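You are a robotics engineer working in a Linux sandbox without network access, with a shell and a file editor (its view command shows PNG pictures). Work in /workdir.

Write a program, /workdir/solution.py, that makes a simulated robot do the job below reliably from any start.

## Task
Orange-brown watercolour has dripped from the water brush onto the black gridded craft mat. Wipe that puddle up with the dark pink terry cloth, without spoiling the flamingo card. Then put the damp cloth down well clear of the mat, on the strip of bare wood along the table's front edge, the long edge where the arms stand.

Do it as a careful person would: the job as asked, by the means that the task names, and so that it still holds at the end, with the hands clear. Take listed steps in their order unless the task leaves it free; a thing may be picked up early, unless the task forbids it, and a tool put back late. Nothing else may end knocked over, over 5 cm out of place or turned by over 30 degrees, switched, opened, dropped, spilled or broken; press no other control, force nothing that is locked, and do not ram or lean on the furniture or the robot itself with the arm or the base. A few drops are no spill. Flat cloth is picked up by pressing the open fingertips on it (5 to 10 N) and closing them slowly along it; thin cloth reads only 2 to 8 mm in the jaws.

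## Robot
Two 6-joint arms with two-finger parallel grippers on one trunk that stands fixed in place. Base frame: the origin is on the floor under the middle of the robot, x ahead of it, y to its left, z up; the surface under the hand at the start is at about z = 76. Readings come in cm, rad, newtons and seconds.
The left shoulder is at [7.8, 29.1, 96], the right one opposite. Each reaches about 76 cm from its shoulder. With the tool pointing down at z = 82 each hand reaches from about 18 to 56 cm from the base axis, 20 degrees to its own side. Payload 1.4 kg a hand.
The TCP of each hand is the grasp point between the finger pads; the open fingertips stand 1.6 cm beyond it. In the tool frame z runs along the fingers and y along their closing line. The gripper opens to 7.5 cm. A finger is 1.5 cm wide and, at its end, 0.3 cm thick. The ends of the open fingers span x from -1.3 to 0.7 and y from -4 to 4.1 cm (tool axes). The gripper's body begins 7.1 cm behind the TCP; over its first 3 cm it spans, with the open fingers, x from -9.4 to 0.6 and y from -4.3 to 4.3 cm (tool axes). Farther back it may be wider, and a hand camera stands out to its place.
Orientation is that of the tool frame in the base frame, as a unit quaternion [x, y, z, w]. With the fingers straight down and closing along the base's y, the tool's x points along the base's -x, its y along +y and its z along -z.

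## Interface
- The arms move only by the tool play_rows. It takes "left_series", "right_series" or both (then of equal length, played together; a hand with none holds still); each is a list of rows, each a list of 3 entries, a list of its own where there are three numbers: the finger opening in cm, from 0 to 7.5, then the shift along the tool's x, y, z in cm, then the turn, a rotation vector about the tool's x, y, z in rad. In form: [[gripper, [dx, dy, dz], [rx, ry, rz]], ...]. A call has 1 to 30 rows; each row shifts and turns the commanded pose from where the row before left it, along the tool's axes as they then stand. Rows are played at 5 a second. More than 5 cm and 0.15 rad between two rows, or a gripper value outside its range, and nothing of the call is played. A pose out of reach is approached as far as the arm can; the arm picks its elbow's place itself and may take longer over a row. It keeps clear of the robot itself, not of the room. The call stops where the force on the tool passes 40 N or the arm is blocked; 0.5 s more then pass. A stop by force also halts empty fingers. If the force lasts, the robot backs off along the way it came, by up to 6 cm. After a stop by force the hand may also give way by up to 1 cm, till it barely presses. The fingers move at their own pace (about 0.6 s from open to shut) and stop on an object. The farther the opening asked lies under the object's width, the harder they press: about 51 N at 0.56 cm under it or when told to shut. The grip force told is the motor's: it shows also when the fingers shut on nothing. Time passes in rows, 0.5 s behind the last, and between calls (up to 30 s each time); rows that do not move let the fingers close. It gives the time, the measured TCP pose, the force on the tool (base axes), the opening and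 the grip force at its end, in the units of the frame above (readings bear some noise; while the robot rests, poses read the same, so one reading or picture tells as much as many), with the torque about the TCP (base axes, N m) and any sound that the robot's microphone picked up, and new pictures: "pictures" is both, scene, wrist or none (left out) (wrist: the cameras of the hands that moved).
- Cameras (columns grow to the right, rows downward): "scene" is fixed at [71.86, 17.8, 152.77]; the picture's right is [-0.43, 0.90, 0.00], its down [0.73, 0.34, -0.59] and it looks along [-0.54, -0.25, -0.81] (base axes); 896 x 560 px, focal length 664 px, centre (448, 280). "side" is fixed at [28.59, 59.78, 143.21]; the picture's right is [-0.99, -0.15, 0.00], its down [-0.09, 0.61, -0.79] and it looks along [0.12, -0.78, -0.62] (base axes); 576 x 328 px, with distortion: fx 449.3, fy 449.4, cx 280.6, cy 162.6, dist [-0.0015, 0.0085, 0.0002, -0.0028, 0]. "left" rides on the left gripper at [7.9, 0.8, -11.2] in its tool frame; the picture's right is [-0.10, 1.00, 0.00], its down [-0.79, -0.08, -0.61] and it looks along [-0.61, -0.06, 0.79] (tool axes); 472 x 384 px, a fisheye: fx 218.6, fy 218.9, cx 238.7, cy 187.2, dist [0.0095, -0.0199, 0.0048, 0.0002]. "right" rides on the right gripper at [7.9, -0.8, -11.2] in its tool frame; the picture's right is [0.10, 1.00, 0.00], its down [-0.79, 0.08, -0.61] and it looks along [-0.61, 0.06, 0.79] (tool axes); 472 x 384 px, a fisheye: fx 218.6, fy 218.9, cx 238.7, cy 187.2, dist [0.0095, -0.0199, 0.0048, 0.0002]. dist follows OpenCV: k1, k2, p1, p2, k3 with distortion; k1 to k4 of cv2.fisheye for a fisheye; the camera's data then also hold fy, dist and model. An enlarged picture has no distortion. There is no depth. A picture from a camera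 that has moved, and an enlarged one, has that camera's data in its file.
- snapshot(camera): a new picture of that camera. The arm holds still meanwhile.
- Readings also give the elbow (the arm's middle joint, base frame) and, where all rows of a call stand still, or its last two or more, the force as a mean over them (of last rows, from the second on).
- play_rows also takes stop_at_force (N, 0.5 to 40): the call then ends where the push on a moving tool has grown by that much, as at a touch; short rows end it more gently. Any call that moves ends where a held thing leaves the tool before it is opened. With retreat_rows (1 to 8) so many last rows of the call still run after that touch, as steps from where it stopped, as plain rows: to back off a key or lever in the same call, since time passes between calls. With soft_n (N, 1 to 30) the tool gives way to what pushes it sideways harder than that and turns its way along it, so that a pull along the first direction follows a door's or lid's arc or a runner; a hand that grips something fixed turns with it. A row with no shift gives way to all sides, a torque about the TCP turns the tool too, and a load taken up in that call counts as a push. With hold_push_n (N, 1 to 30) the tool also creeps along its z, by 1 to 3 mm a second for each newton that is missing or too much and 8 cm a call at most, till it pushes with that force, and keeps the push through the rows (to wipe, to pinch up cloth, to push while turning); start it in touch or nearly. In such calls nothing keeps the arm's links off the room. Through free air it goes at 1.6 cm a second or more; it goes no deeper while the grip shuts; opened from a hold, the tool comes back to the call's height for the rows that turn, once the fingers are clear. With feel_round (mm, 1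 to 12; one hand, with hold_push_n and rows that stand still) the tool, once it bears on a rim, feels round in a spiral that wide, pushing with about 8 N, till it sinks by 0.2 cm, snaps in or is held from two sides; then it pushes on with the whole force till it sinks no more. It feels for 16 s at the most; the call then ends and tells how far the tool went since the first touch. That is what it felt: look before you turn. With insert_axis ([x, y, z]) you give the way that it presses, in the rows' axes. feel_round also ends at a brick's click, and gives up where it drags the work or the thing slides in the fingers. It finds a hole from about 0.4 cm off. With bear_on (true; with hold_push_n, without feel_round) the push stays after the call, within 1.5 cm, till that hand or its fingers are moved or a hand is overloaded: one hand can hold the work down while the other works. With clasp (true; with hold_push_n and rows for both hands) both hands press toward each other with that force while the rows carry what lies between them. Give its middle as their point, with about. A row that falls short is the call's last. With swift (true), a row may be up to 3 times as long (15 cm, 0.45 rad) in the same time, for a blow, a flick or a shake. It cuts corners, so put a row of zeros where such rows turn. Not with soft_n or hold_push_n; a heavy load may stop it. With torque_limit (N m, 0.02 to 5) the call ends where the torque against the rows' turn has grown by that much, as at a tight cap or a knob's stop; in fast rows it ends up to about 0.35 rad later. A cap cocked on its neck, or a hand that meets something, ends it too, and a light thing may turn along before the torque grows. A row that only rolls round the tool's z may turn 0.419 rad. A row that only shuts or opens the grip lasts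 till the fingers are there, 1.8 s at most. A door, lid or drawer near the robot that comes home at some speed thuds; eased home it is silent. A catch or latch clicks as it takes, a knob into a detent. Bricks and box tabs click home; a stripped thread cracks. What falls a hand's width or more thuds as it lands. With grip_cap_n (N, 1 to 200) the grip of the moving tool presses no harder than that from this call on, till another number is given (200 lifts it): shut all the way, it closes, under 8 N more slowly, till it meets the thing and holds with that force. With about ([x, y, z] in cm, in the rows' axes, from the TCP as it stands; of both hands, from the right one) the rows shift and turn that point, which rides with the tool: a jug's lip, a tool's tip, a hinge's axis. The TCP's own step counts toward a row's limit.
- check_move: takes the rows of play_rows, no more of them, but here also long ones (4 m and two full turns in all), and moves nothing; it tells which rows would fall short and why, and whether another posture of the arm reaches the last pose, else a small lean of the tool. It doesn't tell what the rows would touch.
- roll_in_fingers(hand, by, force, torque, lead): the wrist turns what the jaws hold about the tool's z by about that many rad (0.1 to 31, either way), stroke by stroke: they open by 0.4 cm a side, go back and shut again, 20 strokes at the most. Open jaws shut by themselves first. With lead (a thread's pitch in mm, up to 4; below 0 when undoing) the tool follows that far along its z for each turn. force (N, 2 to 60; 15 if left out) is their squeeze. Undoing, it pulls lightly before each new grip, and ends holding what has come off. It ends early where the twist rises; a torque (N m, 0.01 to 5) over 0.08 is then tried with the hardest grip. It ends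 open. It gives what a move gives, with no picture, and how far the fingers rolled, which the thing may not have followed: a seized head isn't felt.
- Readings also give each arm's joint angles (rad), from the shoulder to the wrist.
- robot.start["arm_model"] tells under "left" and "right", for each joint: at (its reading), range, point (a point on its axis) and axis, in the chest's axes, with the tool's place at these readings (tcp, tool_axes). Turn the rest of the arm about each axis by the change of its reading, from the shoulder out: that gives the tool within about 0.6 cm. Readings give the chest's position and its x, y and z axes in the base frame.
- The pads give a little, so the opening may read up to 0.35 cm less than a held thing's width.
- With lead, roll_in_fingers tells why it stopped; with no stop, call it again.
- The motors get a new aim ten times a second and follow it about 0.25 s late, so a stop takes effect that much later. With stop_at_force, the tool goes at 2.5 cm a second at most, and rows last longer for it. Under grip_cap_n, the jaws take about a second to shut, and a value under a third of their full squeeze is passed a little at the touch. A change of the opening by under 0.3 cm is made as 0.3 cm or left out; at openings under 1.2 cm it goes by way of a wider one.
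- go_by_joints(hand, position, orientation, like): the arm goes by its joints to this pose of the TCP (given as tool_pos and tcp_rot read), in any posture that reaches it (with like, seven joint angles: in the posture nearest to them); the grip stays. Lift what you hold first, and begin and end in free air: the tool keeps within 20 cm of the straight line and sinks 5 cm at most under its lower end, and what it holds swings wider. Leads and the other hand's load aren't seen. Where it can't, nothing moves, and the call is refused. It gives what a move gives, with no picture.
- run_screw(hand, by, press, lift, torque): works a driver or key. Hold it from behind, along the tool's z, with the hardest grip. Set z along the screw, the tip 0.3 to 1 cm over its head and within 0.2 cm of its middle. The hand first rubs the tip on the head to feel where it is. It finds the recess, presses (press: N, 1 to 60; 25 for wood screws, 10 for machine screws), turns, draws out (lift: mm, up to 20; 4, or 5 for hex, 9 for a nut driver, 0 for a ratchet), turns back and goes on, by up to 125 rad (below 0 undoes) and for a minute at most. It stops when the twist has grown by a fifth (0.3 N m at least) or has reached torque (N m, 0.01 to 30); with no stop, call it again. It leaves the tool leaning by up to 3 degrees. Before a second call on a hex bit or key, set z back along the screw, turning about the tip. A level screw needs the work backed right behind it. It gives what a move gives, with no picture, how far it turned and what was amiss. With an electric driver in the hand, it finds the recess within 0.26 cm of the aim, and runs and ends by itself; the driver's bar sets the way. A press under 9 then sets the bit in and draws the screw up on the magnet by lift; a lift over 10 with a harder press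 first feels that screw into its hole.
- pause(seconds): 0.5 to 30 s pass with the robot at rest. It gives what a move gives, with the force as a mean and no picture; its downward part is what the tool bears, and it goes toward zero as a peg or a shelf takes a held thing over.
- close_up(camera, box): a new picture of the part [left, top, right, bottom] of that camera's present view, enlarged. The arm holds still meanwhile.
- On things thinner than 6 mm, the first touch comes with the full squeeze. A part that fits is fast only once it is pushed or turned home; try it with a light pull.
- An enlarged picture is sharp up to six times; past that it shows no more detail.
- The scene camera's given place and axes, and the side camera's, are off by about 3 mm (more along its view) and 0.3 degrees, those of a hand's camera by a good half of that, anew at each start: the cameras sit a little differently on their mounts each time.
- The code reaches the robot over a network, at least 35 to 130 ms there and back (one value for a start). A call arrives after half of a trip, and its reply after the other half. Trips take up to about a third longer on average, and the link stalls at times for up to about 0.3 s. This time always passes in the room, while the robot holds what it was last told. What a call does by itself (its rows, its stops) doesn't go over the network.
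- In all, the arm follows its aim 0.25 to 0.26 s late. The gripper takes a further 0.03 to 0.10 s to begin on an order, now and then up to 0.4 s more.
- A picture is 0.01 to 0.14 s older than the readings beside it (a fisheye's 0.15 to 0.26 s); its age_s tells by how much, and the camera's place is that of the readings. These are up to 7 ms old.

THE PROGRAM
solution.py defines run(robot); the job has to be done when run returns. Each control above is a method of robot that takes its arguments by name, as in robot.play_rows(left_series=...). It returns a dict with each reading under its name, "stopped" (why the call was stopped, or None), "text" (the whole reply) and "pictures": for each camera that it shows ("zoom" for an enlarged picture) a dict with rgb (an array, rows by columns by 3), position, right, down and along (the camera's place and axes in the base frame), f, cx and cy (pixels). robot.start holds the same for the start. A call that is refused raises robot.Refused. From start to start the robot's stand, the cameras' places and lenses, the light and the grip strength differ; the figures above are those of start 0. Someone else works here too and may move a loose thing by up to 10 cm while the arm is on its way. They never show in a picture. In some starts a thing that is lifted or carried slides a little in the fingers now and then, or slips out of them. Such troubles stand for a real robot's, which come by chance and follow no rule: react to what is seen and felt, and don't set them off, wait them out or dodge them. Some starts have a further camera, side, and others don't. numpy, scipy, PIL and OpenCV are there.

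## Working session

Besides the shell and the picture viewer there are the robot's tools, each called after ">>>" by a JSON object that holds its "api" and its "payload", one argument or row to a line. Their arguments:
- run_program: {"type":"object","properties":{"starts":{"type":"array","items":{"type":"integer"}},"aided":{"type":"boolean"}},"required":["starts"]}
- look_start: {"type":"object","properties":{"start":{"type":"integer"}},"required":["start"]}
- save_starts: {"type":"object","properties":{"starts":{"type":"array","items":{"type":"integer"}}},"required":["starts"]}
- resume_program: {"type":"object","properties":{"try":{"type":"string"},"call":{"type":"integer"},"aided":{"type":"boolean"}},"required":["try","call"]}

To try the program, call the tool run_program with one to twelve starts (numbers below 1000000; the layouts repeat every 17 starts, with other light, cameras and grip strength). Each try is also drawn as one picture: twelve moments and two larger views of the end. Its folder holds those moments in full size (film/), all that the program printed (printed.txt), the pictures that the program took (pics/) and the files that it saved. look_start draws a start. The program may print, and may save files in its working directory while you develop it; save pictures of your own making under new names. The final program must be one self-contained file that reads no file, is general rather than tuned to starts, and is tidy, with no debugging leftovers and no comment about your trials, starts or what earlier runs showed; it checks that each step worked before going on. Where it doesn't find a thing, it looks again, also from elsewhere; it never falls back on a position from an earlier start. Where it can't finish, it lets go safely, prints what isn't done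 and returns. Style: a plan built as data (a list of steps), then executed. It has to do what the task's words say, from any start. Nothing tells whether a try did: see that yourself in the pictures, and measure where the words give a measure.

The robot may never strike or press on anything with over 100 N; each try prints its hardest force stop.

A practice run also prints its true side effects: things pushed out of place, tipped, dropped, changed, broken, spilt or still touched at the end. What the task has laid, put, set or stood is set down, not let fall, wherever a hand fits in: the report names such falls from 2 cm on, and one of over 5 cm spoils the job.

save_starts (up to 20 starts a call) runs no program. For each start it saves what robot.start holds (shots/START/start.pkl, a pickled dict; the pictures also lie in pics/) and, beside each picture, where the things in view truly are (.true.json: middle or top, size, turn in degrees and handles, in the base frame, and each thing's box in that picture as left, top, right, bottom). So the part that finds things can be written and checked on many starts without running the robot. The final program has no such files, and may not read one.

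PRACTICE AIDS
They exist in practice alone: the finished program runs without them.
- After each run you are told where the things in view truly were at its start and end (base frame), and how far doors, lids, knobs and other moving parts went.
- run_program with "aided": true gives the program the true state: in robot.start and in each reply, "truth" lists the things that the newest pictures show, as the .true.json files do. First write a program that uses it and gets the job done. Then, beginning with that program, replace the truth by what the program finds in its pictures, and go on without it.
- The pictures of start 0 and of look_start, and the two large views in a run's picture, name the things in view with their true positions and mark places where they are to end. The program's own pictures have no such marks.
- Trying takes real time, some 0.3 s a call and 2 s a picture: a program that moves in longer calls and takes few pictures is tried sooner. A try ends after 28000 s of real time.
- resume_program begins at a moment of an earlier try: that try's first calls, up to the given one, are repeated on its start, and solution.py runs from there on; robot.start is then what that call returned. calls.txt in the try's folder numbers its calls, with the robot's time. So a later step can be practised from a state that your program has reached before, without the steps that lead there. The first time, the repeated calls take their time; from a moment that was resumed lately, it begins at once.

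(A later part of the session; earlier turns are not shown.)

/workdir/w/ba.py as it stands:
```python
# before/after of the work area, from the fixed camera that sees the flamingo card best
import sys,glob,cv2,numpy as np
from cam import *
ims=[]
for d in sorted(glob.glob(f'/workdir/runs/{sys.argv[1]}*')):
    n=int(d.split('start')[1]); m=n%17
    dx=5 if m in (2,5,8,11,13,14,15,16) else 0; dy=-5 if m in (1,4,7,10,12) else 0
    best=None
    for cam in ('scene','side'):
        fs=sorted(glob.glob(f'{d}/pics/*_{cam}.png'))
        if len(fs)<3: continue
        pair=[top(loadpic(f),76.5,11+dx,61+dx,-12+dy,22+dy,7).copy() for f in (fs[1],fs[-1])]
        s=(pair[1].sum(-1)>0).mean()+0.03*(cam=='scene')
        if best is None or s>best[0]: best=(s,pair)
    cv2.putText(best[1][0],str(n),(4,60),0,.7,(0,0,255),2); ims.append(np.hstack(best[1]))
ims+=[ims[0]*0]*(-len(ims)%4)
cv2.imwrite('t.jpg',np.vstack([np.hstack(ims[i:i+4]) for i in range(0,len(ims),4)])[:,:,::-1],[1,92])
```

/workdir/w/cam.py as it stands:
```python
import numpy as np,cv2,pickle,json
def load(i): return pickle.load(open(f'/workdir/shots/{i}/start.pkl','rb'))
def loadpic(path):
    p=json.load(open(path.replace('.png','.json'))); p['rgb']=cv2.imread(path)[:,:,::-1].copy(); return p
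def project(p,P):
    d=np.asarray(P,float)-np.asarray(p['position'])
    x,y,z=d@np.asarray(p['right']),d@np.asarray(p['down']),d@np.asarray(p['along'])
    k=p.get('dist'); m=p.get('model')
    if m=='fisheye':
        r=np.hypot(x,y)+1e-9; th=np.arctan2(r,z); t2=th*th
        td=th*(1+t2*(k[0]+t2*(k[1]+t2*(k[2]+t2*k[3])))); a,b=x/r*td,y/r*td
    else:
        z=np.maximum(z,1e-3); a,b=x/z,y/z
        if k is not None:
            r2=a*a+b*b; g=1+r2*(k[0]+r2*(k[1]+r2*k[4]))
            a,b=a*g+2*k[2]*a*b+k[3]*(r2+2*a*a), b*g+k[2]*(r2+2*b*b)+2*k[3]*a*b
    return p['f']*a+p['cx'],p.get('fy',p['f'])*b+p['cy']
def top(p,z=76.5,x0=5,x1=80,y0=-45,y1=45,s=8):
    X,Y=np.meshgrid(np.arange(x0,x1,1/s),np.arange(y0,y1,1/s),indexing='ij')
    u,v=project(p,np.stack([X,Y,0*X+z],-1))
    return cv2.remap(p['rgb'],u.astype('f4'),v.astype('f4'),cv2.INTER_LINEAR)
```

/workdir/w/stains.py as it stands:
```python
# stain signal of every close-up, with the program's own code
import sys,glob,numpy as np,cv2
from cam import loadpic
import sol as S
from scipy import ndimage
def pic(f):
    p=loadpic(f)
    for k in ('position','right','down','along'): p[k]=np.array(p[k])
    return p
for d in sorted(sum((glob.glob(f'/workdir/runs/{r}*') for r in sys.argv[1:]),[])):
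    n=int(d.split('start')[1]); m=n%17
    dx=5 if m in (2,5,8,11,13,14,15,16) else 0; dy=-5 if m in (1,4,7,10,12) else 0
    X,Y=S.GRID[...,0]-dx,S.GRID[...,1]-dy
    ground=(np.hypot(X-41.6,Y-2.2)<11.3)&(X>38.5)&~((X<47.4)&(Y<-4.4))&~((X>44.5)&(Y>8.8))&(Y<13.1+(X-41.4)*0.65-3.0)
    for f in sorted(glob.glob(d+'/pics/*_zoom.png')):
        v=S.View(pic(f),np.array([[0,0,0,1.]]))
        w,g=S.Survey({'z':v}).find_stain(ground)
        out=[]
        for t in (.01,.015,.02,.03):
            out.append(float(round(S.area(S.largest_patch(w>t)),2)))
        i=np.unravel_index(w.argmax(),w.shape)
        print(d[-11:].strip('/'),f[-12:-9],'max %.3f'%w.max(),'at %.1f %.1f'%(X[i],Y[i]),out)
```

>>> {"api": "run_program", "payload": {
  "starts": [1234,5678,20481,77777,123459,250001,314157,424242,555555,678901,808081,999981]
}}

```text
start 1234: the program ran to its end; ended at 68 s after 75 calls; force stops 0; side effects: none; picture: runs/018_start1234/film.png
truly, at the start (base frame, cm): terry cloth middle [54.4, -6.8, 77.2], its own corners [[55.6, 2.7, 76.8], [52.9, -11.9, 76.8], [53.1, -20.2, 77.2], [50.4, 0.9, 78.1]], 52% lying open; table front strip top [22.5, 3.0, 76.0], turned -90.0 degrees; blank white card middle [41.7, -16.6, 76.5], its own corners [[37.5, -22.2, 76.5], [45.7, -22.3, 76.5], [45.9, -11.0, 76.5], [37.7, -10.9, 76.5]], 100% lying open; water brush middle [41.4, 8.1, 77.2], turned 147.0 degrees; brush head middle [47.0, 12.2, 77.2], turned 151.0 degrees; pen cap middle [44.6, 20.0, 77.1], turned -103.0 degrees; sponge middle [43.0, -32.5, 77.6]; pen cap middle [45.6, 21.1, 77.1], turned 74.0 degrees; pen cap middle [43.6, 24.6, 77.1], turned -105.0 degrees; pen cap middle [46.0, 22.5, 77.1], turned -95.0 degrees; pen cap middle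 [45.3, 25.4, 77.1], turned 72.0 degrees; melon brush pen middle [49.9, 18.6, 77.0], turned -103.0 degrees; flamingo card middle [51.9, 10.2, 76.5], its own corners [[45.7, 13.5, 76.5], [46.8, 5.4, 76.5], [58.0, 6.9, 76.5], [56.9, 15.0, 76.5]], 100% lying open; harbour brush pen middle [48.9, 23.0, 77.0], turned -105.0 degrees; rosehip brush pen middle [50.9, 19.7, 77.0], turned 74.0 degrees; foxglove brush pen middle [51.3, 21.0, 77.0], turned -95.0 degrees
truly, at the end (base frame, cm): terry cloth middle [23.8, 3.8, 78.0], its own corners [[23.1, 10.3, 76.3], [22.1, 1.4, 76.3], [22.1, -7.7, 76.6], [18.9, 10.1, 78.7]], 32% lying open; table front strip top [22.5, 3.0, 76.0], turned -90.0 degrees; sponge middle [43.0, -32.5, 77.6]; pen cap middle [43.6, 24.6, 77.1], turned -105.0 degrees; pen cap middle [45.3, 25.4, 77.1], turned 72.0 degrees; blank white card middle [41.7, -16.6, 76.5], its own corners [[37.5, -22.2, 76.5], [45.7, -22.3, 76.5], [45.9, -11.0, 76.5], [37.7, -10.9, 76.5]], 100% lying open; pen cap middle [44.6, 20.0, 77.1], turned -103.0 degrees; pen cap middle [45.6, 21.1, 77.1], turned 74.0 degrees; pen cap middle [46.0, 22.5, 77.1], turned -95.0 degrees; blue card middle [43.5, 38.5, 76.0], its own corners [[37.6, 42.2, 76.0], [38.1, 34.0, 76.0], [49.4, 34.8, 76.0], [48.9, 43.0, 76.0]], 100% lying open; water brush middle [41.4, 8.1, 77.2], turned 147.0 degrees; harbour brush pen middle [48.9, 23.0, 77.0], turned -105.0 degrees; brush head middle [47.0, 12.2, 77.2], turned 151.0 degrees; lagoon brush pen middle [50.6, 23.8, 77.0], turned 72.0 degrees; melon brush pen middle [49.9, 18.6, 77.0], turned -103.0 degrees; rosehip brush pen middle [50.9, 19.7, 77.0], turned 74.0 degrees
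truly, parts that move: heat tool switch slides from 0 (shut) to 8 (open) mm: 0 at the start, 0 to 0 on the way, 0 at the end
Done.

start 5678: the program ran to its end; ended at 110 s after 119 calls; force stops 0; side effects: none; picture: runs/018_start5678/film.png
truly, at the start (base frame, cm): terry cloth middle [54.4, -1.8, 77.2], its own corners [[55.6, 7.7, 76.8], [52.9, -6.9, 76.8], [53.1, -15.2, 77.2], [50.5, 5.9, 78.1]], 52% lying open; table front strip top [22.5, 8.0, 76.0], turned -90.0 degrees; water brush middle [41.4, 13.1, 77.2], turned 147.0 degrees; brush head middle [47.0, 17.2, 77.2], turned 151.0 degrees; pen cap middle [44.6, 25.0, 77.1], turned -103.0 degrees; pen cap middle [43.6, 29.6, 77.1], turned -105.0 degrees; melon brush pen middle [49.9, 23.6, 77.0], turned -103.0 degrees; pen cap middle [45.3, 30.4, 77.1], turned 72.0 degrees; flamingo card middle [51.9, 15.2, 76.5], its own corners [[45.7, 18.5, 76.5], [46.8, 10.4, 76.5], [58.0, 11.9, 76.5], [56.9, 20.0, 76.5]], 100% lying open; harbour brush pen middle [48.9, 28.0, 77.0], turned -105.0 degrees; rosehip brush pen middle [51.0, 24.7, 77.0], turned 74.0 degrees; foxglove brush pen middle [51.3, 26.0, 77.0], turned -95.0 degrees; blank white card middle [41.7, -11.6, 76.5], its own corners [[37.5, -17.2, 76.5], [45.7, -17.3, 76.5], [45.9, -6.0, 76.5], [37.7, -5.9, 76.5]], 100% lying open; lagoon brush pen middle [50.6, 28.8, 77.0], turned 72.0 degrees; glass craft mat middle [55.0, 7.9, 76.2], turned -90.0 degrees; sponge middle [43.0, -27.5, 77.6]
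truly, at the end (base frame, cm): terry cloth middle [24.3, 7.0, 77.8], its own corners [[26.6, 13.6, 76.3], [22.5, 2.7, 78.9], [18.2, -1.7, 76.5], [20.7, 13.4, 78.3]], 32% lying open; table front strip top [22.5, 8.0, 76.0], turned -90.0 degrees; sponge middle [43.0, -27.5, 77.6]; pen cap middle [43.6, 29.6, 77.1], turned -105.0 degrees; pen cap middle [44.6, 25.0, 77.1], turned -103.0 degrees; pen cap middle [45.6, 26.1, 77.1], turned 74.0 degrees; pen cap middle [45.3, 30.4, 77.1], turned 72.0 degrees; pen cap middle [46.0, 27.5, 77.1], turned -95.0 degrees; water brush middle [41.4, 13.1, 77.2], turned 147.0 degrees; blank white card middle [41.7, -11.6, 76.5], its own corners [[37.5, -17.2, 76.5], [45.7, -17.3, 76.5], [45.9, -6.0, 76.5], [37.7, -5.9, 76.5]], 100% lying open; brush head middle [47.0, 17.2, 77.2], turned 151.0 degrees; harbour brush pen middle [48.9, 28.0, 77.0], turned -105.0 degrees; melon brush pen middle [49.9, 23.6, 77.0], turned -103.0 degrees; lagoon brush pen middle [50.6, 28.8, 77.0], turned 72.0 degrees; blue card middle [43.5, 43.5, 76.0], its own corners [[37.6, 47.2, 76.0], [38.1, 39.0, 76.0], [49.4, 39.8, 76.0], [48.9, 48.0, 76.0]], 100% lying open; rosehip brush pen middle [51.0, 24.7, 77.0], turned 74.0 degrees
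truly, parts that move: heat tool switch slides from 0 (shut) to 8 (open) mm: 0 at the start, 0 to 0 on the way, 0 at the end
Done.

start 20481: the program ran to its end; ended at 74 s after 75 calls; force stops 0; side effects: none; picture: runs/018_start20481/film.png
truly, at the start (base frame, cm): terry cloth middle [59.4, -1.8, 77.2], its own corners [[60.6, 7.7, 76.8], [57.9, -6.9, 76.8], [58.1, -15.2, 77.2], [55.5, 5.9, 78.1]], 52% lying open; table front strip top [27.5, 8.0, 76.0], turned -90.0 degrees; blank white card middle [46.7, -11.6, 76.5], its own corners [[42.5, -17.2, 76.5], [50.7, -17.3, 76.5], [50.9, -6.0, 76.5], [42.7, -5.9, 76.5]], 100% lying open; water brush middle [46.4, 13.1, 77.2], turned 147.0 degrees; sponge middle [48.0, -27.5, 77.6]; pen cap middle [49.6, 25.0, 77.1], turned -103.0 degrees; brush head middle [52.0, 17.2, 77.2], turned 151.0 degrees; pen cap middle [50.6, 26.1, 77.1], turned 74.0 degrees; melon brush pen middle [54.9, 23.6, 77.0], turned -103.0 degrees; harbour brush pen middle [53.9, 28.0, 77.0], turned -105.0 degrees; flamingo card middle [56.9, 15.2, 76.5], its own corners [[50.7, 18.5, 76.5], [51.8, 10.3, 76.5], [63.0, 11.9, 76.5], [61.9, 20.0, 76.5]], 100% lying open; rosehip brush pen middle [56.0, 24.7, 77.0], turned 74.0 degrees; foxglove brush pen middle [56.3, 26.0, 77.0], turned -95.0 degrees; lagoon brush pen middle [55.6, 28.7, 77.0], turned 72.0 degrees; ink mixing dish middle [60.5, -23.5, 77.3], turned -90.0 degrees; glass craft mat middle [60.0, 7.9, 76.2], turned -90.0 degrees
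truly, at the end (base frame, cm): terry cloth middle [26.4, 4.6, 78.3], its own corners [[19.6, 7.5, 76.7], [23.2, 2.0, 76.3], [27.8, -4.4, 76.6], [22.4, 4.8, 78.0]], 26% lying open; table front strip top [27.5, 8.0, 76.0], turned -90.0 degrees; sponge middle [48.0, -27.5, 77.6]; pen cap middle [49.6, 25.0, 77.1], turned -103.0 degrees; water brush middle [46.4, 13.1, 77.2], turned 147.0 degrees; pen cap middle [50.6, 26.1, 77.1], turned 74.0 degrees; blank white card middle [46.7, -11.6, 76.5], its own corners [[42.5, -17.2, 76.5], [50.7, -17.3, 76.5], [50.9, -6.0, 76.5], [42.7, -5.9, 76.5]], 100% lying open; brush head middle [52.0, 17.2, 77.2], turned 151.0 degrees; harbour brush pen middle [53.9, 28.0, 77.0], turned -105.0 degrees; blue card middle [48.5, 43.5, 76.0], its own corners [[42.6, 47.2, 76.0], [43.1, 39.0, 76.0], [54.4, 39.8, 76.0], [53.9, 48.0, 76.0]], 100% lying open; melon brush pen middle [54.9, 23.6, 77.0], turned -103.0 degrees; lagoon brush pen middle [55.6, 28.7, 77.0], turned 72.0 degrees; rosehip brush pen middle [56.0, 24.7, 77.0], turned 74.0 degrees; foxglove brush pen middle [56.3, 26.0, 77.0], turned -95.0 degrees
truly, parts that move: heat tool switch slides from 0 (shut) to 8 (open) mm: 0 at the start, 0 to 0 on the way, 0 at the end
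Done.

start 77777: the program ran to its end; ended at 72 s after 76 calls; force stops 0; side effects: none; picture: runs/018_start77777/film.png
truly, at the start (base frame, cm): terry cloth middle [59.4, -1.8, 77.2], its own corners [[60.6, 7.7, 76.8], [57.9, -6.9, 76.8], [58.1, -15.2, 77.2], [55.5, 5.9, 78.1]], 52% lying open; table front strip top [27.5, 8.0, 76.0], turned -90.0 degrees; blank white card middle [46.7, -11.6, 76.5], its own corners [[42.5, -17.2, 76.5], [50.7, -17.3, 76.5], [50.9, -6.0, 76.5], [42.7, -5.9, 76.5]], 100% lying open; water brush middle [46.4, 13.1, 77.2], turned 147.0 degrees; sponge middle [48.0, -27.5, 77.6]; brush head middle [52.0, 17.2, 77.2], turned 151.0 degrees; melon brush pen middle [54.9, 23.6, 77.0], turned -103.0 degrees; flamingo card middle [56.9, 15.2, 76.5], its own corners [[50.7, 18.5, 76.5], [51.8, 10.3, 76.5], [63.0, 11.9, 76.5], [61.9, 20.0, 76.5]], 100% lying open; harbour brush pen middle [53.9, 28.0, 77.0], turned -105.0 degrees; rosehip brush pen middle [56.0, 24.7, 77.0], turned 74.0 degrees; foxglove brush pen middle [56.3, 26.0, 77.0], turned -95.0 degrees; lagoon brush pen middle [55.6, 28.7, 77.0], turned 72.0 degrees; ink mixing dish middle [60.5, -23.5, 77.3], turned -90.0 degrees; glass craft mat middle [60.0, 7.9, 76.2], turned -90.0 degrees; blue card middle [48.5, 43.5, 76.0], its own corners [[42.6, 47.2, 76.0], [43.1, 39.0, 76.0], [54.4, 39.8, 76.0], [53.9, 48.0, 76.0]], 100% lying open
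truly, at the end (base frame, cm): terry cloth middle [26.0, 4.4, 77.6], its own corners [[22.5, 10.3, 76.4], [24.4, 3.4, 76.3], [23.8, -6.0, 76.7], [22.7, 7.1, 76.2]], 33% lying open; table front strip top [27.5, 8.0, 76.0], turned -90.0 degrees; sponge middle [48.0, -27.5, 77.6]; water brush middle [46.4, 13.1, 77.2], turned 147.0 degrees; blank white card middle [46.7, -11.6, 76.5], its own corners [[42.5, -17.2, 76.5], [50.7, -17.3, 76.5], [50.9, -6.0, 76.5], [42.7, -5.9, 76.5]], 100% lying open; brush head middle [52.0, 17.2, 77.2], turned 151.0 degrees; harbour brush pen middle [53.9, 28.0, 77.0], turned -105.0 degrees; blue card middle [48.5, 43.5, 76.0], its own corners [[42.6, 47.2, 76.0], [43.1, 39.0, 76.0], [54.4, 39.8, 76.0], [53.9, 48.0, 76.0]], 100% lying open; melon brush pen middle [54.9, 23.6, 77.0], turned -103.0 degrees
truly, parts that move: heat tool switch slides from 0 (shut) to 8 (open) mm: 0 at the start, 0 to 0 on the way, 0 at the end
Done.

start 123459: the program ran to its end; ended at 78 s after 76 calls; force stops 0; side effects: none; picture: runs/018_start123459/film.png
truly, at the start (base frame, cm): terry cloth middle [59.4, -1.8, 77.2], its own corners [[60.6, 7.7, 76.8], [57.9, -6.9, 76.8], [58.1, -15.2, 77.2], [55.4, 5.9, 78.1]], 52% lying open; table front strip top [27.5, 8.0, 76.0], turned -90.0 degrees; water brush middle [46.4, 13.1, 77.2], turned 147.0 degrees; blank white card middle [46.7, -11.6, 76.5], its own corners [[42.5, -17.2, 76.5], [50.7, -17.3, 76.5], [50.9, -6.0, 76.5], [42.7, -5.9, 76.5]], 100% lying open; brush head middle [52.0, 17.2, 77.2], turned 151.0 degrees; sponge middle [48.0, -27.5, 77.6]; pen cap middle [49.6, 25.0, 77.1], turned -103.0 degrees; pen cap middle [50.6, 26.1, 77.1], turned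 74.0 degrees; pen cap middle [48.6, 29.6, 77.1], turned -105.0 degrees; pen cap middle [51.0, 27.5, 77.1], turned -95.0 degrees; flamingo card middle [56.9, 15.2, 76.5], its own corners [[50.7, 18.5, 76.5], [51.8, 10.4, 76.5], [63.0, 11.9, 76.5], [61.9, 20.0, 76.5]], 100% lying open; melon brush pen middle [54.9, 23.6, 77.0], turned -103.0 degrees; glass craft mat middle [60.0, 7.9, 76.2], turned -90.0 degrees; harbour brush pen middle [53.8, 28.0, 77.0], turned -105.0 degrees; rosehip brush pen middle [55.9, 24.8, 77.0], turned 74.0 degrees; foxglove brush pen middle [56.3, 26.0, 77.0], turned -95.0 degrees
truly, at the end (base frame, cm): terry cloth middle [25.1, 6.5, 77.6], its own corners [[24.7, 13.9, 76.3], [24.0, 0.7, 76.4], [23.3, -4.6, 76.7], [20.1, 11.4, 78.6]], 37% lying open; table front strip top [27.5, 8.0, 76.0], turned -90.0 degrees; sponge middle [48.0, -27.5, 77.6]; water brush middle [46.4, 13.1, 77.2], turned 146.0 degrees; blank white card middle [46.7, -11.6, 76.5], its own corners [[42.5, -17.2, 76.5], [50.7, -17.3, 76.5], [50.9, -6.0, 76.5], [42.7, -5.9, 76.5]], 100% lying open; brush head middle [52.0, 17.2, 77.2], turned 150.0 degrees; harbour brush pen middle [53.8, 28.0, 77.0], turned -105.0 degrees
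truly, parts that move: heat tool switch slides from 0 (shut) to 8 (open) mm: 0 at the start, 0 to 0 on the way, 0 at the end
Done.

start 250001: the program ran to its end; ended at 73 s after 77 calls; force stops 0; side effects: none; picture: runs/018_start250001/film.png
truly, at the start (base frame, cm): terry cloth middle [59.4, -1.8, 77.2], its own corners [[60.6, 7.7, 76.8], [57.9, -6.9, 76.8], [58.1, -15.2, 77.2], [55.5, 5.9, 78.1]], 52% lying open; table front strip top [27.5, 8.0, 76.0], turned -90.0 degrees; water brush middle [46.4, 13.1, 77.2], turned 147.0 degrees; brush head middle [52.0, 17.2, 77.2], turned 151.0 degrees; blank white card middle [46.7, -11.6, 76.5], its own corners [[42.5, -17.2, 76.5], [50.7, -17.3, 76.5], [50.9, -6.0, 76.5], [42.7, -5.9, 76.5]], 100% lying open; pen cap middle [49.6, 25.0, 77.1], turned -103.0 degrees; pen cap middle [50.6, 26.1, 77.1], turned 74.0 degrees; pen cap middle [48.6, 29.6, 77.1], turned -105.0 degrees; pen cap middle [51.0, 27.5, 77.1], turned -95.0 degrees; pen cap middle [50.3, 30.4, 77.1], turned 72.0 degrees; melon brush pen middle [54.9, 23.6, 77.0], turned -103.0 degrees; harbour brush pen middle [53.9, 28.0, 77.0], turned -105.0 degrees; flamingo card middle [56.9, 15.2, 76.5], its own corners [[50.7, 18.5, 76.5], [51.8, 10.3, 76.5], [63.0, 11.9, 76.5], [61.9, 20.0, 76.5]], 100% lying open; rosehip brush pen middle [56.0, 24.7, 77.0], turned 74.0 degrees; foxglove brush pen middle [56.3, 26.0, 77.0], turned -95.0 degrees; sponge middle [48.0, -27.5, 77.6]
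truly, at the end (base frame, cm): terry cloth middle [26.9, 6.0, 78.2], its own corners [[23.3, 11.2, 76.3], [24.4, 3.6, 76.3], [24.2, -1.5, 76.5], [23.0, 7.3, 77.9]], 27% lying open; table front strip top [27.5, 8.0, 76.0], turned -90.0 degrees; sponge middle [48.0, -27.5, 77.6]; pen cap middle [48.6, 29.6, 77.1], turned -105.0 degrees; pen cap middle [49.6, 25.0, 77.1], turned -103.0 degrees; water brush middle [46.4, 13.1, 77.2], turned 147.0 degrees; pen cap middle [50.6, 26.1, 77.1], turned 74.0 degrees; pen cap middle [50.3, 30.4, 77.1], turned 72.0 degrees; pen cap middle [51.0, 27.5, 77.1], turned -95.0 degrees; blank white card middle [46.7, -11.6, 76.5], its own corners [[42.5, -17.2, 76.5], [50.7, -17.3, 76.5], [50.9, -6.0, 76.5], [42.7, -5.9, 76.5]], 100% lying open; brush head middle [52.0, 17.2, 77.2], turned 151.0 degrees; harbour brush pen middle [53.9, 28.0, 77.0], turned -105.0 degrees; blue card middle [48.5, 43.5, 76.0], its own corners [[42.6, 47.2, 76.0], [43.1, 39.0, 76.0], [54.4, 39.8, 76.0], [53.9, 48.0, 76.0]], 100% lying open; melon brush pen middle [54.9, 23.6, 77.0], turned -103.0 degrees; lagoon brush pen middle [55.6, 28.7, 77.0], turned 72.0 degrees; rosehip brush pen middle [56.0, 24.7, 77.0], turned 74.0 degrees
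Done.

start 314157: the program ran to its end; ended at 71 s after 76 calls; force stops 0; side effects: none; picture: runs/018_start314157/film.png
truly, at the start (base frame, cm): terry cloth middle [59.4, -1.8, 77.2], its own corners [[60.6, 7.7, 76.8], [57.9, -6.9, 76.8], [58.1, -15.2, 77.2], [55.5, 5.9, 78.1]], 52% lying open; table front strip top [27.5, 8.0, 76.0], turned -90.0 degrees; water brush middle [46.4, 13.1, 77.2], turned 147.0 degrees; brush head middle [52.0, 17.2, 77.2], turned 151.0 degrees; pen cap middle [49.6, 25.0, 77.1], turned -103.0 degrees; pen cap middle [50.6, 26.1, 77.1], turned 74.0 degrees; pen cap middle [48.6, 29.6, 77.1], turned -105.0 degrees; pen cap middle [51.0, 27.5, 77.1], turned -95.0 degrees; pen cap middle [50.3, 30.4, 77.1], turned 72.0 degrees; melon brush pen middle [54.9, 23.6, 77.0], turned -103.0 degrees; flamingo card middle [56.9, 15.2, 76.5], its own corners [[50.7, 18.5, 76.5], [51.8, 10.3, 76.5], [63.0, 11.9, 76.5], [61.9, 20.0, 76.5]], 100% lying open; blank white card middle [46.7, -11.6, 76.5], its own corners [[42.5, -17.2, 76.5], [50.7, -17.3, 76.5], [50.9, -6.0, 76.5], [42.7, -5.9, 76.5]], 100% lying open; harbour brush pen middle [53.9, 28.0, 77.0], turned -105.0 degrees; rosehip brush pen middle [56.0, 24.7, 77.0], turned 74.0 degrees; foxglove brush pen middle [56.3, 26.0, 77.0], turned -95.0 degrees; lagoon brush pen middle [55.6, 28.7, 77.0], turned 72.0 degrees
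truly, at the end (base frame, cm): terry cloth middle [27.4, 3.6, 78.0], its own corners [[23.2, 10.6, 76.3], [25.1, -5.7, 76.3], [35.8, 0.6, 76.3], [22.9, 7.0, 78.1]], 32% lying open; table front strip top [27.5, 8.0, 76.0], turned -90.0 degrees; sponge middle [48.0, -27.5, 77.6]; pen cap middle [48.6, 29.6, 77.1], turned -105.0 degrees; pen cap middle [49.6, 25.0, 77.1], turned -103.0 degrees; water brush middle [46.4, 13.1, 77.2], turned 147.0 degrees; pen cap middle [50.6, 26.1, 77.1], turned 74.0 degrees; pen cap middle [50.3, 30.4, 77.1], turned 72.0 degrees; pen cap middle [51.0, 27.5, 77.1], turned -95.0 degrees; blank white card middle [46.7, -11.6, 76.5], its own corners [[42.5, -17.2, 76.5], [50.7, -17.3, 76.5], [50.9, -6.0, 76.5], [42.7, -5.9, 76.5]], 100% lying open; brush head middle [52.0, 17.2, 77.2], turned 152.0 degrees; harbour brush pen middle [53.9, 28.0, 77.0], turned -105.0 degrees; blue card middle [48.5, 43.5, 76.0], its own corners [[42.6, 47.2, 76.0], [43.1, 39.0, 76.0], [54.4, 39.8, 76.0], [53.9, 48.0, 76.0]], 100% lying open; melon brush pen middle [54.9, 23.6, 77.0], turned -103.0 degrees; lagoon brush pen middle [55.6, 28.7, 77.0], turned 72.0 degrees; rosehip brush pen middle [56.0, 24.7, 77.0], turned 74.0 degrees
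Done.

start 424242: the program ran to its end; ended at 74 s after 75 calls; force stops 0; side effects: none; picture: runs/018_start424242/film.png
truly, at the start (base frame, cm): terry cloth middle [54.4, -6.8, 77.2], its own corners [[55.6, 2.7, 76.8], [52.9, -11.9, 76.8], [53.1, -20.2, 77.2], [50.4, 0.9, 78.1]], 52% lying open; table front strip top [22.5, 3.0, 76.0], turned -90.0 degrees; water brush middle [41.4, 8.1, 77.2], turned 147.0 degrees; brush head middle [47.0, 12.2, 77.2], turned 151.0 degrees; pen cap middle [44.6, 20.0, 77.1], turned -103.0 degrees; blank white card middle [41.7, -16.6, 76.5], its own corners [[37.5, -22.2, 76.5], [45.7, -22.3, 76.5], [45.9, -11.0, 76.5], [37.7, -10.9, 76.5]], 100% lying open; pen cap middle [45.6, 21.1, 77.1], turned 74.0 degrees; flamingo card middle [51.9, 10.2, 76.5], its own corners [[45.7, 13.5, 76.5], [46.8, 5.4, 76.5], [58.0, 6.9, 76.5], [56.9, 15.0, 76.5]], 100% lying open; pen cap middle [46.0, 22.5, 77.1], turned -95.0 degrees; pen cap middle [43.6, 24.6, 77.1], turned -105.0 degrees; melon brush pen middle [49.9, 18.6, 77.0], turned -103.0 degrees; pen cap middle [45.3, 25.4, 77.1], turned 72.0 degrees; rosehip brush pen middle [50.9, 19.7, 77.0], turned 74.0 degrees; glass craft mat middle [55.0, 2.9, 76.2], turned -90.0 degrees; harbour brush pen middle [48.9, 23.0, 77.0], turned -105.0 degrees; foxglove brush pen middle [51.3, 21.0, 77.0], turned -95.0 degrees
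truly, at the end (base frame, cm): terry cloth middle [23.8, 3.2, 77.5], its own corners [[25.1, 10.8, 76.3], [24.1, -2.5, 76.5], [20.2, -8.4, 76.5], [19.5, 9.6, 78.4]], 36% lying open; table front strip top [22.5, 3.0, 76.0], turned -90.0 degrees; sponge middle [43.0, -32.5, 77.6]; pen cap middle [43.6, 24.6, 77.1], turned -105.0 degrees; blank white card middle [41.7, -16.6, 76.5], its own corners [[37.5, -22.2, 76.5], [45.7, -22.3, 76.5], [45.9, -11.0, 76.5], [37.7, -10.9, 76.5]], 100% lying open; pen cap middle [45.3, 25.4, 77.1], turned 72.0 degrees; pen cap middle [44.6, 20.0, 77.1], turned -103.0 degrees; pen cap middle [45.6, 21.1, 77.1], turned 74.0 degrees; pen cap middle [46.0, 22.5, 77.1], turned -95.0 degrees; blue card middle [43.5, 38.5, 76.0], its own corners [[37.6, 42.2, 76.0], [38.1, 34.0, 76.0], [49.4, 34.8, 76.0], [48.9, 43.0, 76.0]], 100% lying open; water brush middle [41.4, 8.1, 77.2], turned 147.0 degrees; harbour brush pen middle [48.9, 23.0, 77.0], turned -105.0 degrees; brush head middle [47.0, 12.2, 77.2], turned 151.0 degrees; lagoon brush pen middle [50.6, 23.8, 77.0], turned 72.0 degrees; melon brush pen middle [49.9, 18.6, 77.0], turned -103.0 degrees; rosehip brush pen middle [50.9, 19.7, 77.0], turned 74.0 degrees
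truly, parts that move: heat tool switch slides from 0 (shut) to 8 (open) mm: 0 at the start, 0 to 0 on the way, 0 at the end
Done.

start 555555: the program ran to its end; ended at 145 s after 163 calls; force stops 0; side effects: none; picture: runs/018_start555555/film.png
truly, at the start (base frame, cm): terry cloth middle [54.4, -6.8, 77.2], its own corners [[55.6, 2.7, 76.8], [52.9, -11.9, 76.8], [53.1, -20.2, 77.2], [50.4, 0.9, 78.1]], 52% lying open; table front strip top [22.5, 3.0, 76.0], turned -90.0 degrees; blank white card middle [41.7, -16.6, 76.5], its own corners [[37.5, -22.2, 76.5], [45.7, -22.3, 76.5], [45.9, -11.0, 76.5], [37.7, -10.9, 76.5]], 100% lying open; sponge middle [43.0, -32.5, 77.6]; water brush middle [41.4, 8.1, 77.2], turned 147.0 degrees; brush head middle [47.0, 12.2, 77.2], turned 151.0 degrees; pen cap middle [44.6, 20.0, 77.1], turned -103.0 degrees; pen cap middle [45.6, 21.1, 77.1], turned 74.0 degrees; pen cap middle [43.6, 24.6, 77.1], turned -105.0 degrees; pen cap middle [45.3, 25.4, 77.1], turned 72.0 degrees; ink mixing dish middle [55.5, -28.5, 77.3], turned -90.0 degrees; melon brush pen middle [49.9, 18.6, 77.0], turned -103.0 degrees; flamingo card middle [51.9, 10.2, 76.5], its own corners [[45.7, 13.5, 76.5], [46.8, 5.4, 76.5], [58.0, 6.9, 76.5], [56.9, 15.0, 76.5]], 100% lying open; harbour brush pen middle [48.9, 23.0, 77.0], turned -105.0 degrees; rosehip brush pen middle [50.9, 19.7, 77.0], turned 74.0 degrees; foxglove brush pen middle [51.3, 21.0, 77.0], turned -95.0 degrees
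truly, at the end (base frame, cm): terry cloth middle [24.0, 3.8, 78.0], its own corners [[25.5, 11.1, 76.3], [24.7, -0.8, 79.2], [18.3, -4.2, 76.3], [20.1, 9.8, 78.0]], 28% lying open; table front strip top [22.5, 3.0, 76.0], turned -90.0 degrees; sponge middle [43.0, -32.5, 77.6]; blank white card middle [41.7, -16.6, 76.5], its own corners [[37.5, -22.2, 76.5], [45.7, -22.3, 76.5], [45.9, -11.0, 76.5], [37.7, -10.9, 76.5]], 100% lying open; pen cap middle [43.6, 24.6, 77.1], turned -105.0 degrees; pen cap middle [45.3, 25.4, 77.1], turned 72.0 degrees; pen cap middle [45.6, 21.1, 77.1], turned 74.0 degrees; blue card middle [43.5, 38.5, 76.0], its own corners [[37.6, 42.2, 76.0], [38.1, 34.0, 76.0], [49.4, 34.8, 76.0], [48.9, 43.0, 76.0]], 100% lying open; water brush middle [41.4, 8.1, 77.2], turned 147.0 degrees; harbour brush pen middle [48.9, 23.0, 77.0], turned -105.0 degrees; brush head middle [47.0, 12.2, 77.2], turned 151.0 degrees; lagoon brush pen middle [50.6, 23.8, 77.0], turned 72.0 degrees; melon brush pen middle [49.9, 18.6, 77.0], turned -103.0 degrees; rosehip brush pen middle [50.9, 19.7, 77.0], turned 74.0 degrees; foxglove brush pen middle [51.3, 21.0, 77.0], turned -95.0 degrees; ink mixing dish middle [55.5, -28.5, 77.3], turned -90.0 degrees
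Done.

start 678901: the program ran to its end; ended at 80 s after 75 calls; force stops 0; side effects: none; picture: runs/018_start678901/film.png
truly, at the start (base frame, cm): terry cloth middle [54.4, -1.8, 77.2], its own corners [[55.6, 7.7, 76.8], [52.9, -6.9, 76.8], [53.1, -15.2, 77.2], [50.5, 5.9, 78.1]], 52% lying open; table front strip top [22.5, 8.0, 76.0], turned -90.0 degrees; water brush middle [41.4, 13.1, 77.2], turned 147.0 degrees; brush head middle [47.0, 17.2, 77.2], turned 151.0 degrees; pen cap middle [44.6, 25.0, 77.1], turned -103.0 degrees; pen cap middle [45.6, 26.1, 77.1], turned 74.0 degrees; pen cap middle [46.0, 27.5, 77.1], turned -95.0 degrees; pen cap middle [43.6, 29.6, 77.1], turned -105.0 degrees; pen cap middle [45.3, 30.4, 77.1], turned 72.0 degrees; melon brush pen middle [49.9, 23.6, 77.0], turned -103.0 degrees; flamingo card middle [51.9, 15.2, 76.5], its own corners [[45.7, 18.5, 76.5], [46.8, 10.4, 76.5], [58.0, 11.9, 76.5], [56.9, 20.0, 76.5]], 100% lying open; blank white card middle [41.7, -11.6, 76.5], its own corners [[37.5, -17.2, 76.5], [45.7, -17.3, 76.5], [45.9, -6.0, 76.5], [37.7, -5.9, 76.5]], 100% lying open; harbour brush pen middle [48.9, 28.0, 77.0], turned -105.0 degrees; rosehip brush pen middle [51.0, 24.7, 77.0], turned 74.0 degrees; foxglove brush pen middle [51.3, 26.0, 77.0], turned -95.0 degrees; lagoon brush pen middle [50.6, 28.8, 77.0], turned 72.0 degrees
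truly, at the end (base frame, cm): terry cloth middle [23.8, 8.3, 78.0], its own corners [[22.1, 15.4, 76.3], [22.4, 5.7, 76.3], [19.5, 3.5, 76.4], [19.2, 13.6, 78.6]], 27% lying open; table front strip top [22.5, 8.0, 76.0], turned -90.0 degrees; sponge middle [43.0, -27.5, 77.6]; pen cap middle [43.6, 29.6, 77.1], turned -105.0 degrees; pen cap middle [44.6, 25.0, 77.1], turned -103.0 degrees; pen cap middle [45.6, 26.1, 77.1], turned 74.0 degrees; water brush middle [41.4, 13.1, 77.2], turned 147.0 degrees; pen cap middle [45.3, 30.4, 77.1], turned 72.0 degrees; pen cap middle [46.0, 27.5, 77.1], turned -95.0 degrees; blank white card middle [41.7, -11.6, 76.5], its own corners [[37.5, -17.2, 76.5], [45.7, -17.3, 76.5], [45.9, -6.0, 76.5], [37.7, -5.9, 76.5]], 100% lying open; brush head middle [47.0, 17.2, 77.2], turned 151.0 degrees; harbour brush pen middle [48.9, 28.0, 77.0], turned -105.0 degrees; melon brush pen middle [49.9, 23.6, 77.0], turned -103.0 degrees; lagoon brush pen middle [50.6, 28.8, 77.0], turned 72.0 degrees; rosehip brush pen middle [51.0, 24.7, 77.0], turned 74.0 degrees; foxglove brush pen middle [51.3, 26.0, 77.0], turned -95.0 degrees
Done.

start 808081: the program ran to its end; ended at 81 s after 75 calls; force stops 0; side effects: none; picture: runs/018_start808081/film.png
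truly, at the start (base frame, cm): terry cloth middle [54.4, -1.8, 77.2], its own corners [[55.6, 7.7, 76.8], [52.9, -6.9, 76.8], [53.1, -15.2, 77.2], [50.5, 5.9, 78.1]], 52% lying open; table front strip top [22.5, 8.0, 76.0], turned -90.0 degrees; blank white card middle [41.7, -11.6, 76.5], its own corners [[37.5, -17.2, 76.5], [45.7, -17.3, 76.5], [45.9, -6.0, 76.5], [37.7, -5.9, 76.5]], 100% lying open; sponge middle [43.0, -27.5, 77.6]; water brush middle [41.4, 13.1, 77.2], turned 147.0 degrees; ink mixing dish middle [55.5, -23.5, 77.3], turned -90.0 degrees; brush head middle [47.0, 17.2, 77.2], turned 151.0 degrees; pen cap middle [44.6, 25.0, 77.1], turned -103.0 degrees; pen cap middle [45.6, 26.1, 77.1], turned 74.0 degrees; pen cap middle [43.6, 29.6, 77.1], turned -105.0 degrees; pen cap middle [46.0, 27.5, 77.1], turned -95.0 degrees; pen cap middle [45.3, 30.4, 77.1], turned 72.0 degrees; melon brush pen middle [49.9, 23.6, 77.0], turned -103.0 degrees; flamingo card middle [51.9, 15.2, 76.5], its own corners [[45.7, 18.5, 76.5], [46.8, 10.4, 76.5], [58.0, 11.9, 76.5], [56.9, 20.0, 76.5]], 100% lying open; harbour brush pen middle [48.9, 28.0, 77.0], turned -105.0 degrees; rosehip brush pen middle [51.0, 24.7, 77.0], turned 74.0 degrees
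truly, at the end (base frame, cm): terry cloth middle [23.2, -29.0, 77.6], its own corners [[24.0, -20.7, 76.3], [22.3, -31.0, 76.3], [20.6, -40.5, 76.4], [18.7, -22.4, 78.4]], 36% lying open; table front strip top [22.5, 8.0, 76.0], turned -90.0 degrees; sponge middle [43.0, -27.5, 77.6]; pen cap middle [43.6, 29.6, 77.1], turned -105.0 degrees; pen cap middle [44.6, 25.0, 77.1], turned -103.0 degrees; pen cap middle [45.6, 26.1, 77.1], turned 74.0 degrees; pen cap middle [45.3, 30.4, 77.1], turned 72.0 degrees; water brush middle [41.4, 13.1, 77.2], turned 147.0 degrees; pen cap middle [46.0, 27.5, 77.1], turned -95.0 degrees; blank white card middle [41.7, -11.6, 76.5], its own corners [[37.5, -17.2, 76.5], [45.7, -17.3, 76.5], [45.9, -6.0, 76.5], [37.7, -5.9, 76.5]], 100% lying open; brush head middle [47.0, 17.2, 77.2], turned 151.0 degrees; harbour brush pen middle [48.9, 28.0, 77.0], turned -105.0 degrees; melon brush pen middle [49.9, 23.6, 77.0], turned -103.0 degrees; lagoon brush pen middle [50.6, 28.8, 77.0], turned 72.0 degrees; rosehip brush pen middle [51.0, 24.7, 77.0], turned 74.0 degrees; blue card middle [43.5, 43.5, 76.0], its own corners [[37.6, 47.2, 76.0], [38.1, 39.0, 76.0], [49.4, 39.8, 76.0], [48.9, 48.0, 76.0]], 100% lying open
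Done.

start 999981: the program ran to its end; ended at 108 s after 119 calls; force stops 0; side effects: none; picture: runs/018_start999981/film.png
truly, at the start (base frame, cm): terry cloth middle [54.4, -6.8, 77.2], its own corners [[55.6, 2.7, 76.8], [52.9, -11.9, 76.8], [53.1, -20.2, 77.2], [50.4, 0.9, 78.1]], 52% lying open; table front strip top [22.5, 3.0, 76.0], turned -90.0 degrees; blank white card middle [41.7, -16.6, 76.5], its own corners [[37.5, -22.2, 76.5], [45.7, -22.3, 76.5], [45.9, -11.0, 76.5], [37.7, -10.9, 76.5]], 100% lying open; sponge middle [43.0, -32.5, 77.6]; water brush middle [41.4, 8.1, 77.2], turned 147.0 degrees; ink mixing dish middle [55.5, -28.5, 77.3], turned -90.0 degrees; brush head middle [47.0, 12.2, 77.2], turned 151.0 degrees; pen cap middle [44.6, 20.0, 77.1], turned -103.0 degrees; pen cap middle [45.6, 21.1, 77.1], turned 74.0 degrees; pen cap middle [43.6, 24.6, 77.1], turned -105.0 degrees; pen cap middle [46.0, 22.5, 77.1], turned -95.0 degrees; flamingo card middle [51.9, 10.2, 76.5], its own corners [[45.7, 13.5, 76.5], [46.8, 5.4, 76.5], [58.0, 6.9, 76.5], [56.9, 15.0, 76.5]], 100% lying open; pen cap middle [45.3, 25.4, 77.1], turned 72.0 degrees; melon brush pen middle [49.9, 18.6, 77.0], turned -103.0 degrees; harbour brush pen middle [48.9, 23.0, 77.0], turned -105.0 degrees; rosehip brush pen middle [50.9, 19.7, 77.0], turned 74.0 degrees
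truly, at the end (base frame, cm): terry cloth middle [24.4, 3.8, 77.9], its own corners [[23.6, 10.1, 76.3], [22.0, 1.1, 76.3], [21.6, -2.6, 76.5], [19.3, 9.1, 77.1]], 28% lying open; table front strip top [22.5, 3.0, 76.0], turned -90.0 degrees; sponge middle [43.0, -32.5, 77.6]; pen cap middle [43.6, 24.6, 77.1], turned -105.0 degrees; blank white card middle [41.7, -16.6, 76.5], its own corners [[37.5, -22.2, 76.5], [45.7, -22.3, 76.5], [45.9, -11.0, 76.5], [37.7, -10.9, 76.5]], 100% lying open; pen cap middle [45.3, 25.4, 77.1], turned 72.0 degrees; pen cap middle [44.6, 20.0, 77.1], turned -103.0 degrees; pen cap middle [45.6, 21.1, 77.1], turned 74.0 degrees; pen cap middle [46.0, 22.5, 77.1], turned -95.0 degrees; blue card middle [43.5, 38.5, 76.0], its own corners [[37.6, 42.2, 76.0], [38.1, 34.0, 76.0], [49.4, 34.8, 76.0], [48.9, 43.0, 76.0]], 100% lying open; water brush middle [41.4, 8.1, 77.2], turned 147.0 degrees; harbour brush pen middle [48.9, 23.0, 77.0], turned -105.0 degrees; brush head middle [47.0, 12.2, 77.2], turned 151.0 degrees; lagoon brush pen middle [50.6, 23.8, 77.0], turned 72.0 degrees; melon brush pen middle [49.9, 18.6, 77.0], turned -103.0 degrees; rosehip brush pen middle [50.9, 19.7, 77.0], turned 74.0 degrees
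Done.
```

```bash
cd /workdir/w && python3 ba.py 018 && cp t.jpg ba18.jpg && python3 stains.py 018 && python3 - <<'E'
import glob,cv2,numpy as np
ims=[]
for d in sorted(glob.glob('/workdir/runs/018*')):
    f=sorted(glob.glob(d+'/pics/*_zoom.png'))[-1]
    im=cv2.resize(cv2.imread(f),(400,310),interpolation=cv2.INTER_AREA)
    im=np.clip(im*1.5,0,255).astype(np.uint8)
    cv2.putText(im,d.split('start')[1]+' '+f.split('/')[-1][:3],(4,24),0,.7,(0,0,255),2); ims.append(im)
cv2.imwrite('z18.jpg',np.vstack([np.hstack(ims[i:i+4]) for i in range(0,len(ims),4)]),[1,92])
E
```

```text
8_start1234 066 max 0.014 at 43.2 -1.5 [3.88, 0.0, 0.0, 0.0]
start123459 068 max 0.011 at 42.0 4.2 [0.75, 0.0, 0.0, 0.0]
_start20481 066 max 0.011 at 50.2 -3.8 [0.12, 0.0, 0.0, 0.0]
start250001 069 max 0.013 at 43.5 -1.5 [3.12, 0.0, 0.0, 0.0]
start314157 067 max 0.015 at 40.2 6.2 [7.69, 0.12, 0.0, 0.0]
start424242 067 max 0.021 at 43.2 5.8 [1.5, 0.62, 0.06, 0.0]
start555555 066 max 0.106 at 42.5 6.2 [9.94, 6.19, 5.06, 4.0]
start555555 113 max 0.080 at 42.5 6.2 [6.19, 5.19, 4.56, 3.25]
start555555 160 max 0.022 at 42.0 5.5 [3.5, 1.69, 0.5, 0.0]
8_start5678 066 max 0.046 at 42.2 5.0 [4.44, 2.69, 1.44, 0.75]
8_start5678 114 max 0.033 at 42.2 5.0 [1.56, 0.94, 0.62, 0.12]
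start678901 067 max 0.012 at 44.8 4.8 [0.75, 0.0, 0.0, 0.0]
_start77777 068 max 0.013 at 42.5 6.0 [0.38, 0.0, 0.0, 0.0]
start808081 067 max 0.008 at 43.2 -2.2 [0.0, 0.0, 0.0, 0.0]
start999981 066 max 0.029 at 43.5 -2.5 [8.12, 1.31, 0.88, 0.0]
start999981 114 max 0.005 at 43.8 -2.0 [0.0, 0.0, 0.0, 0.0]
```

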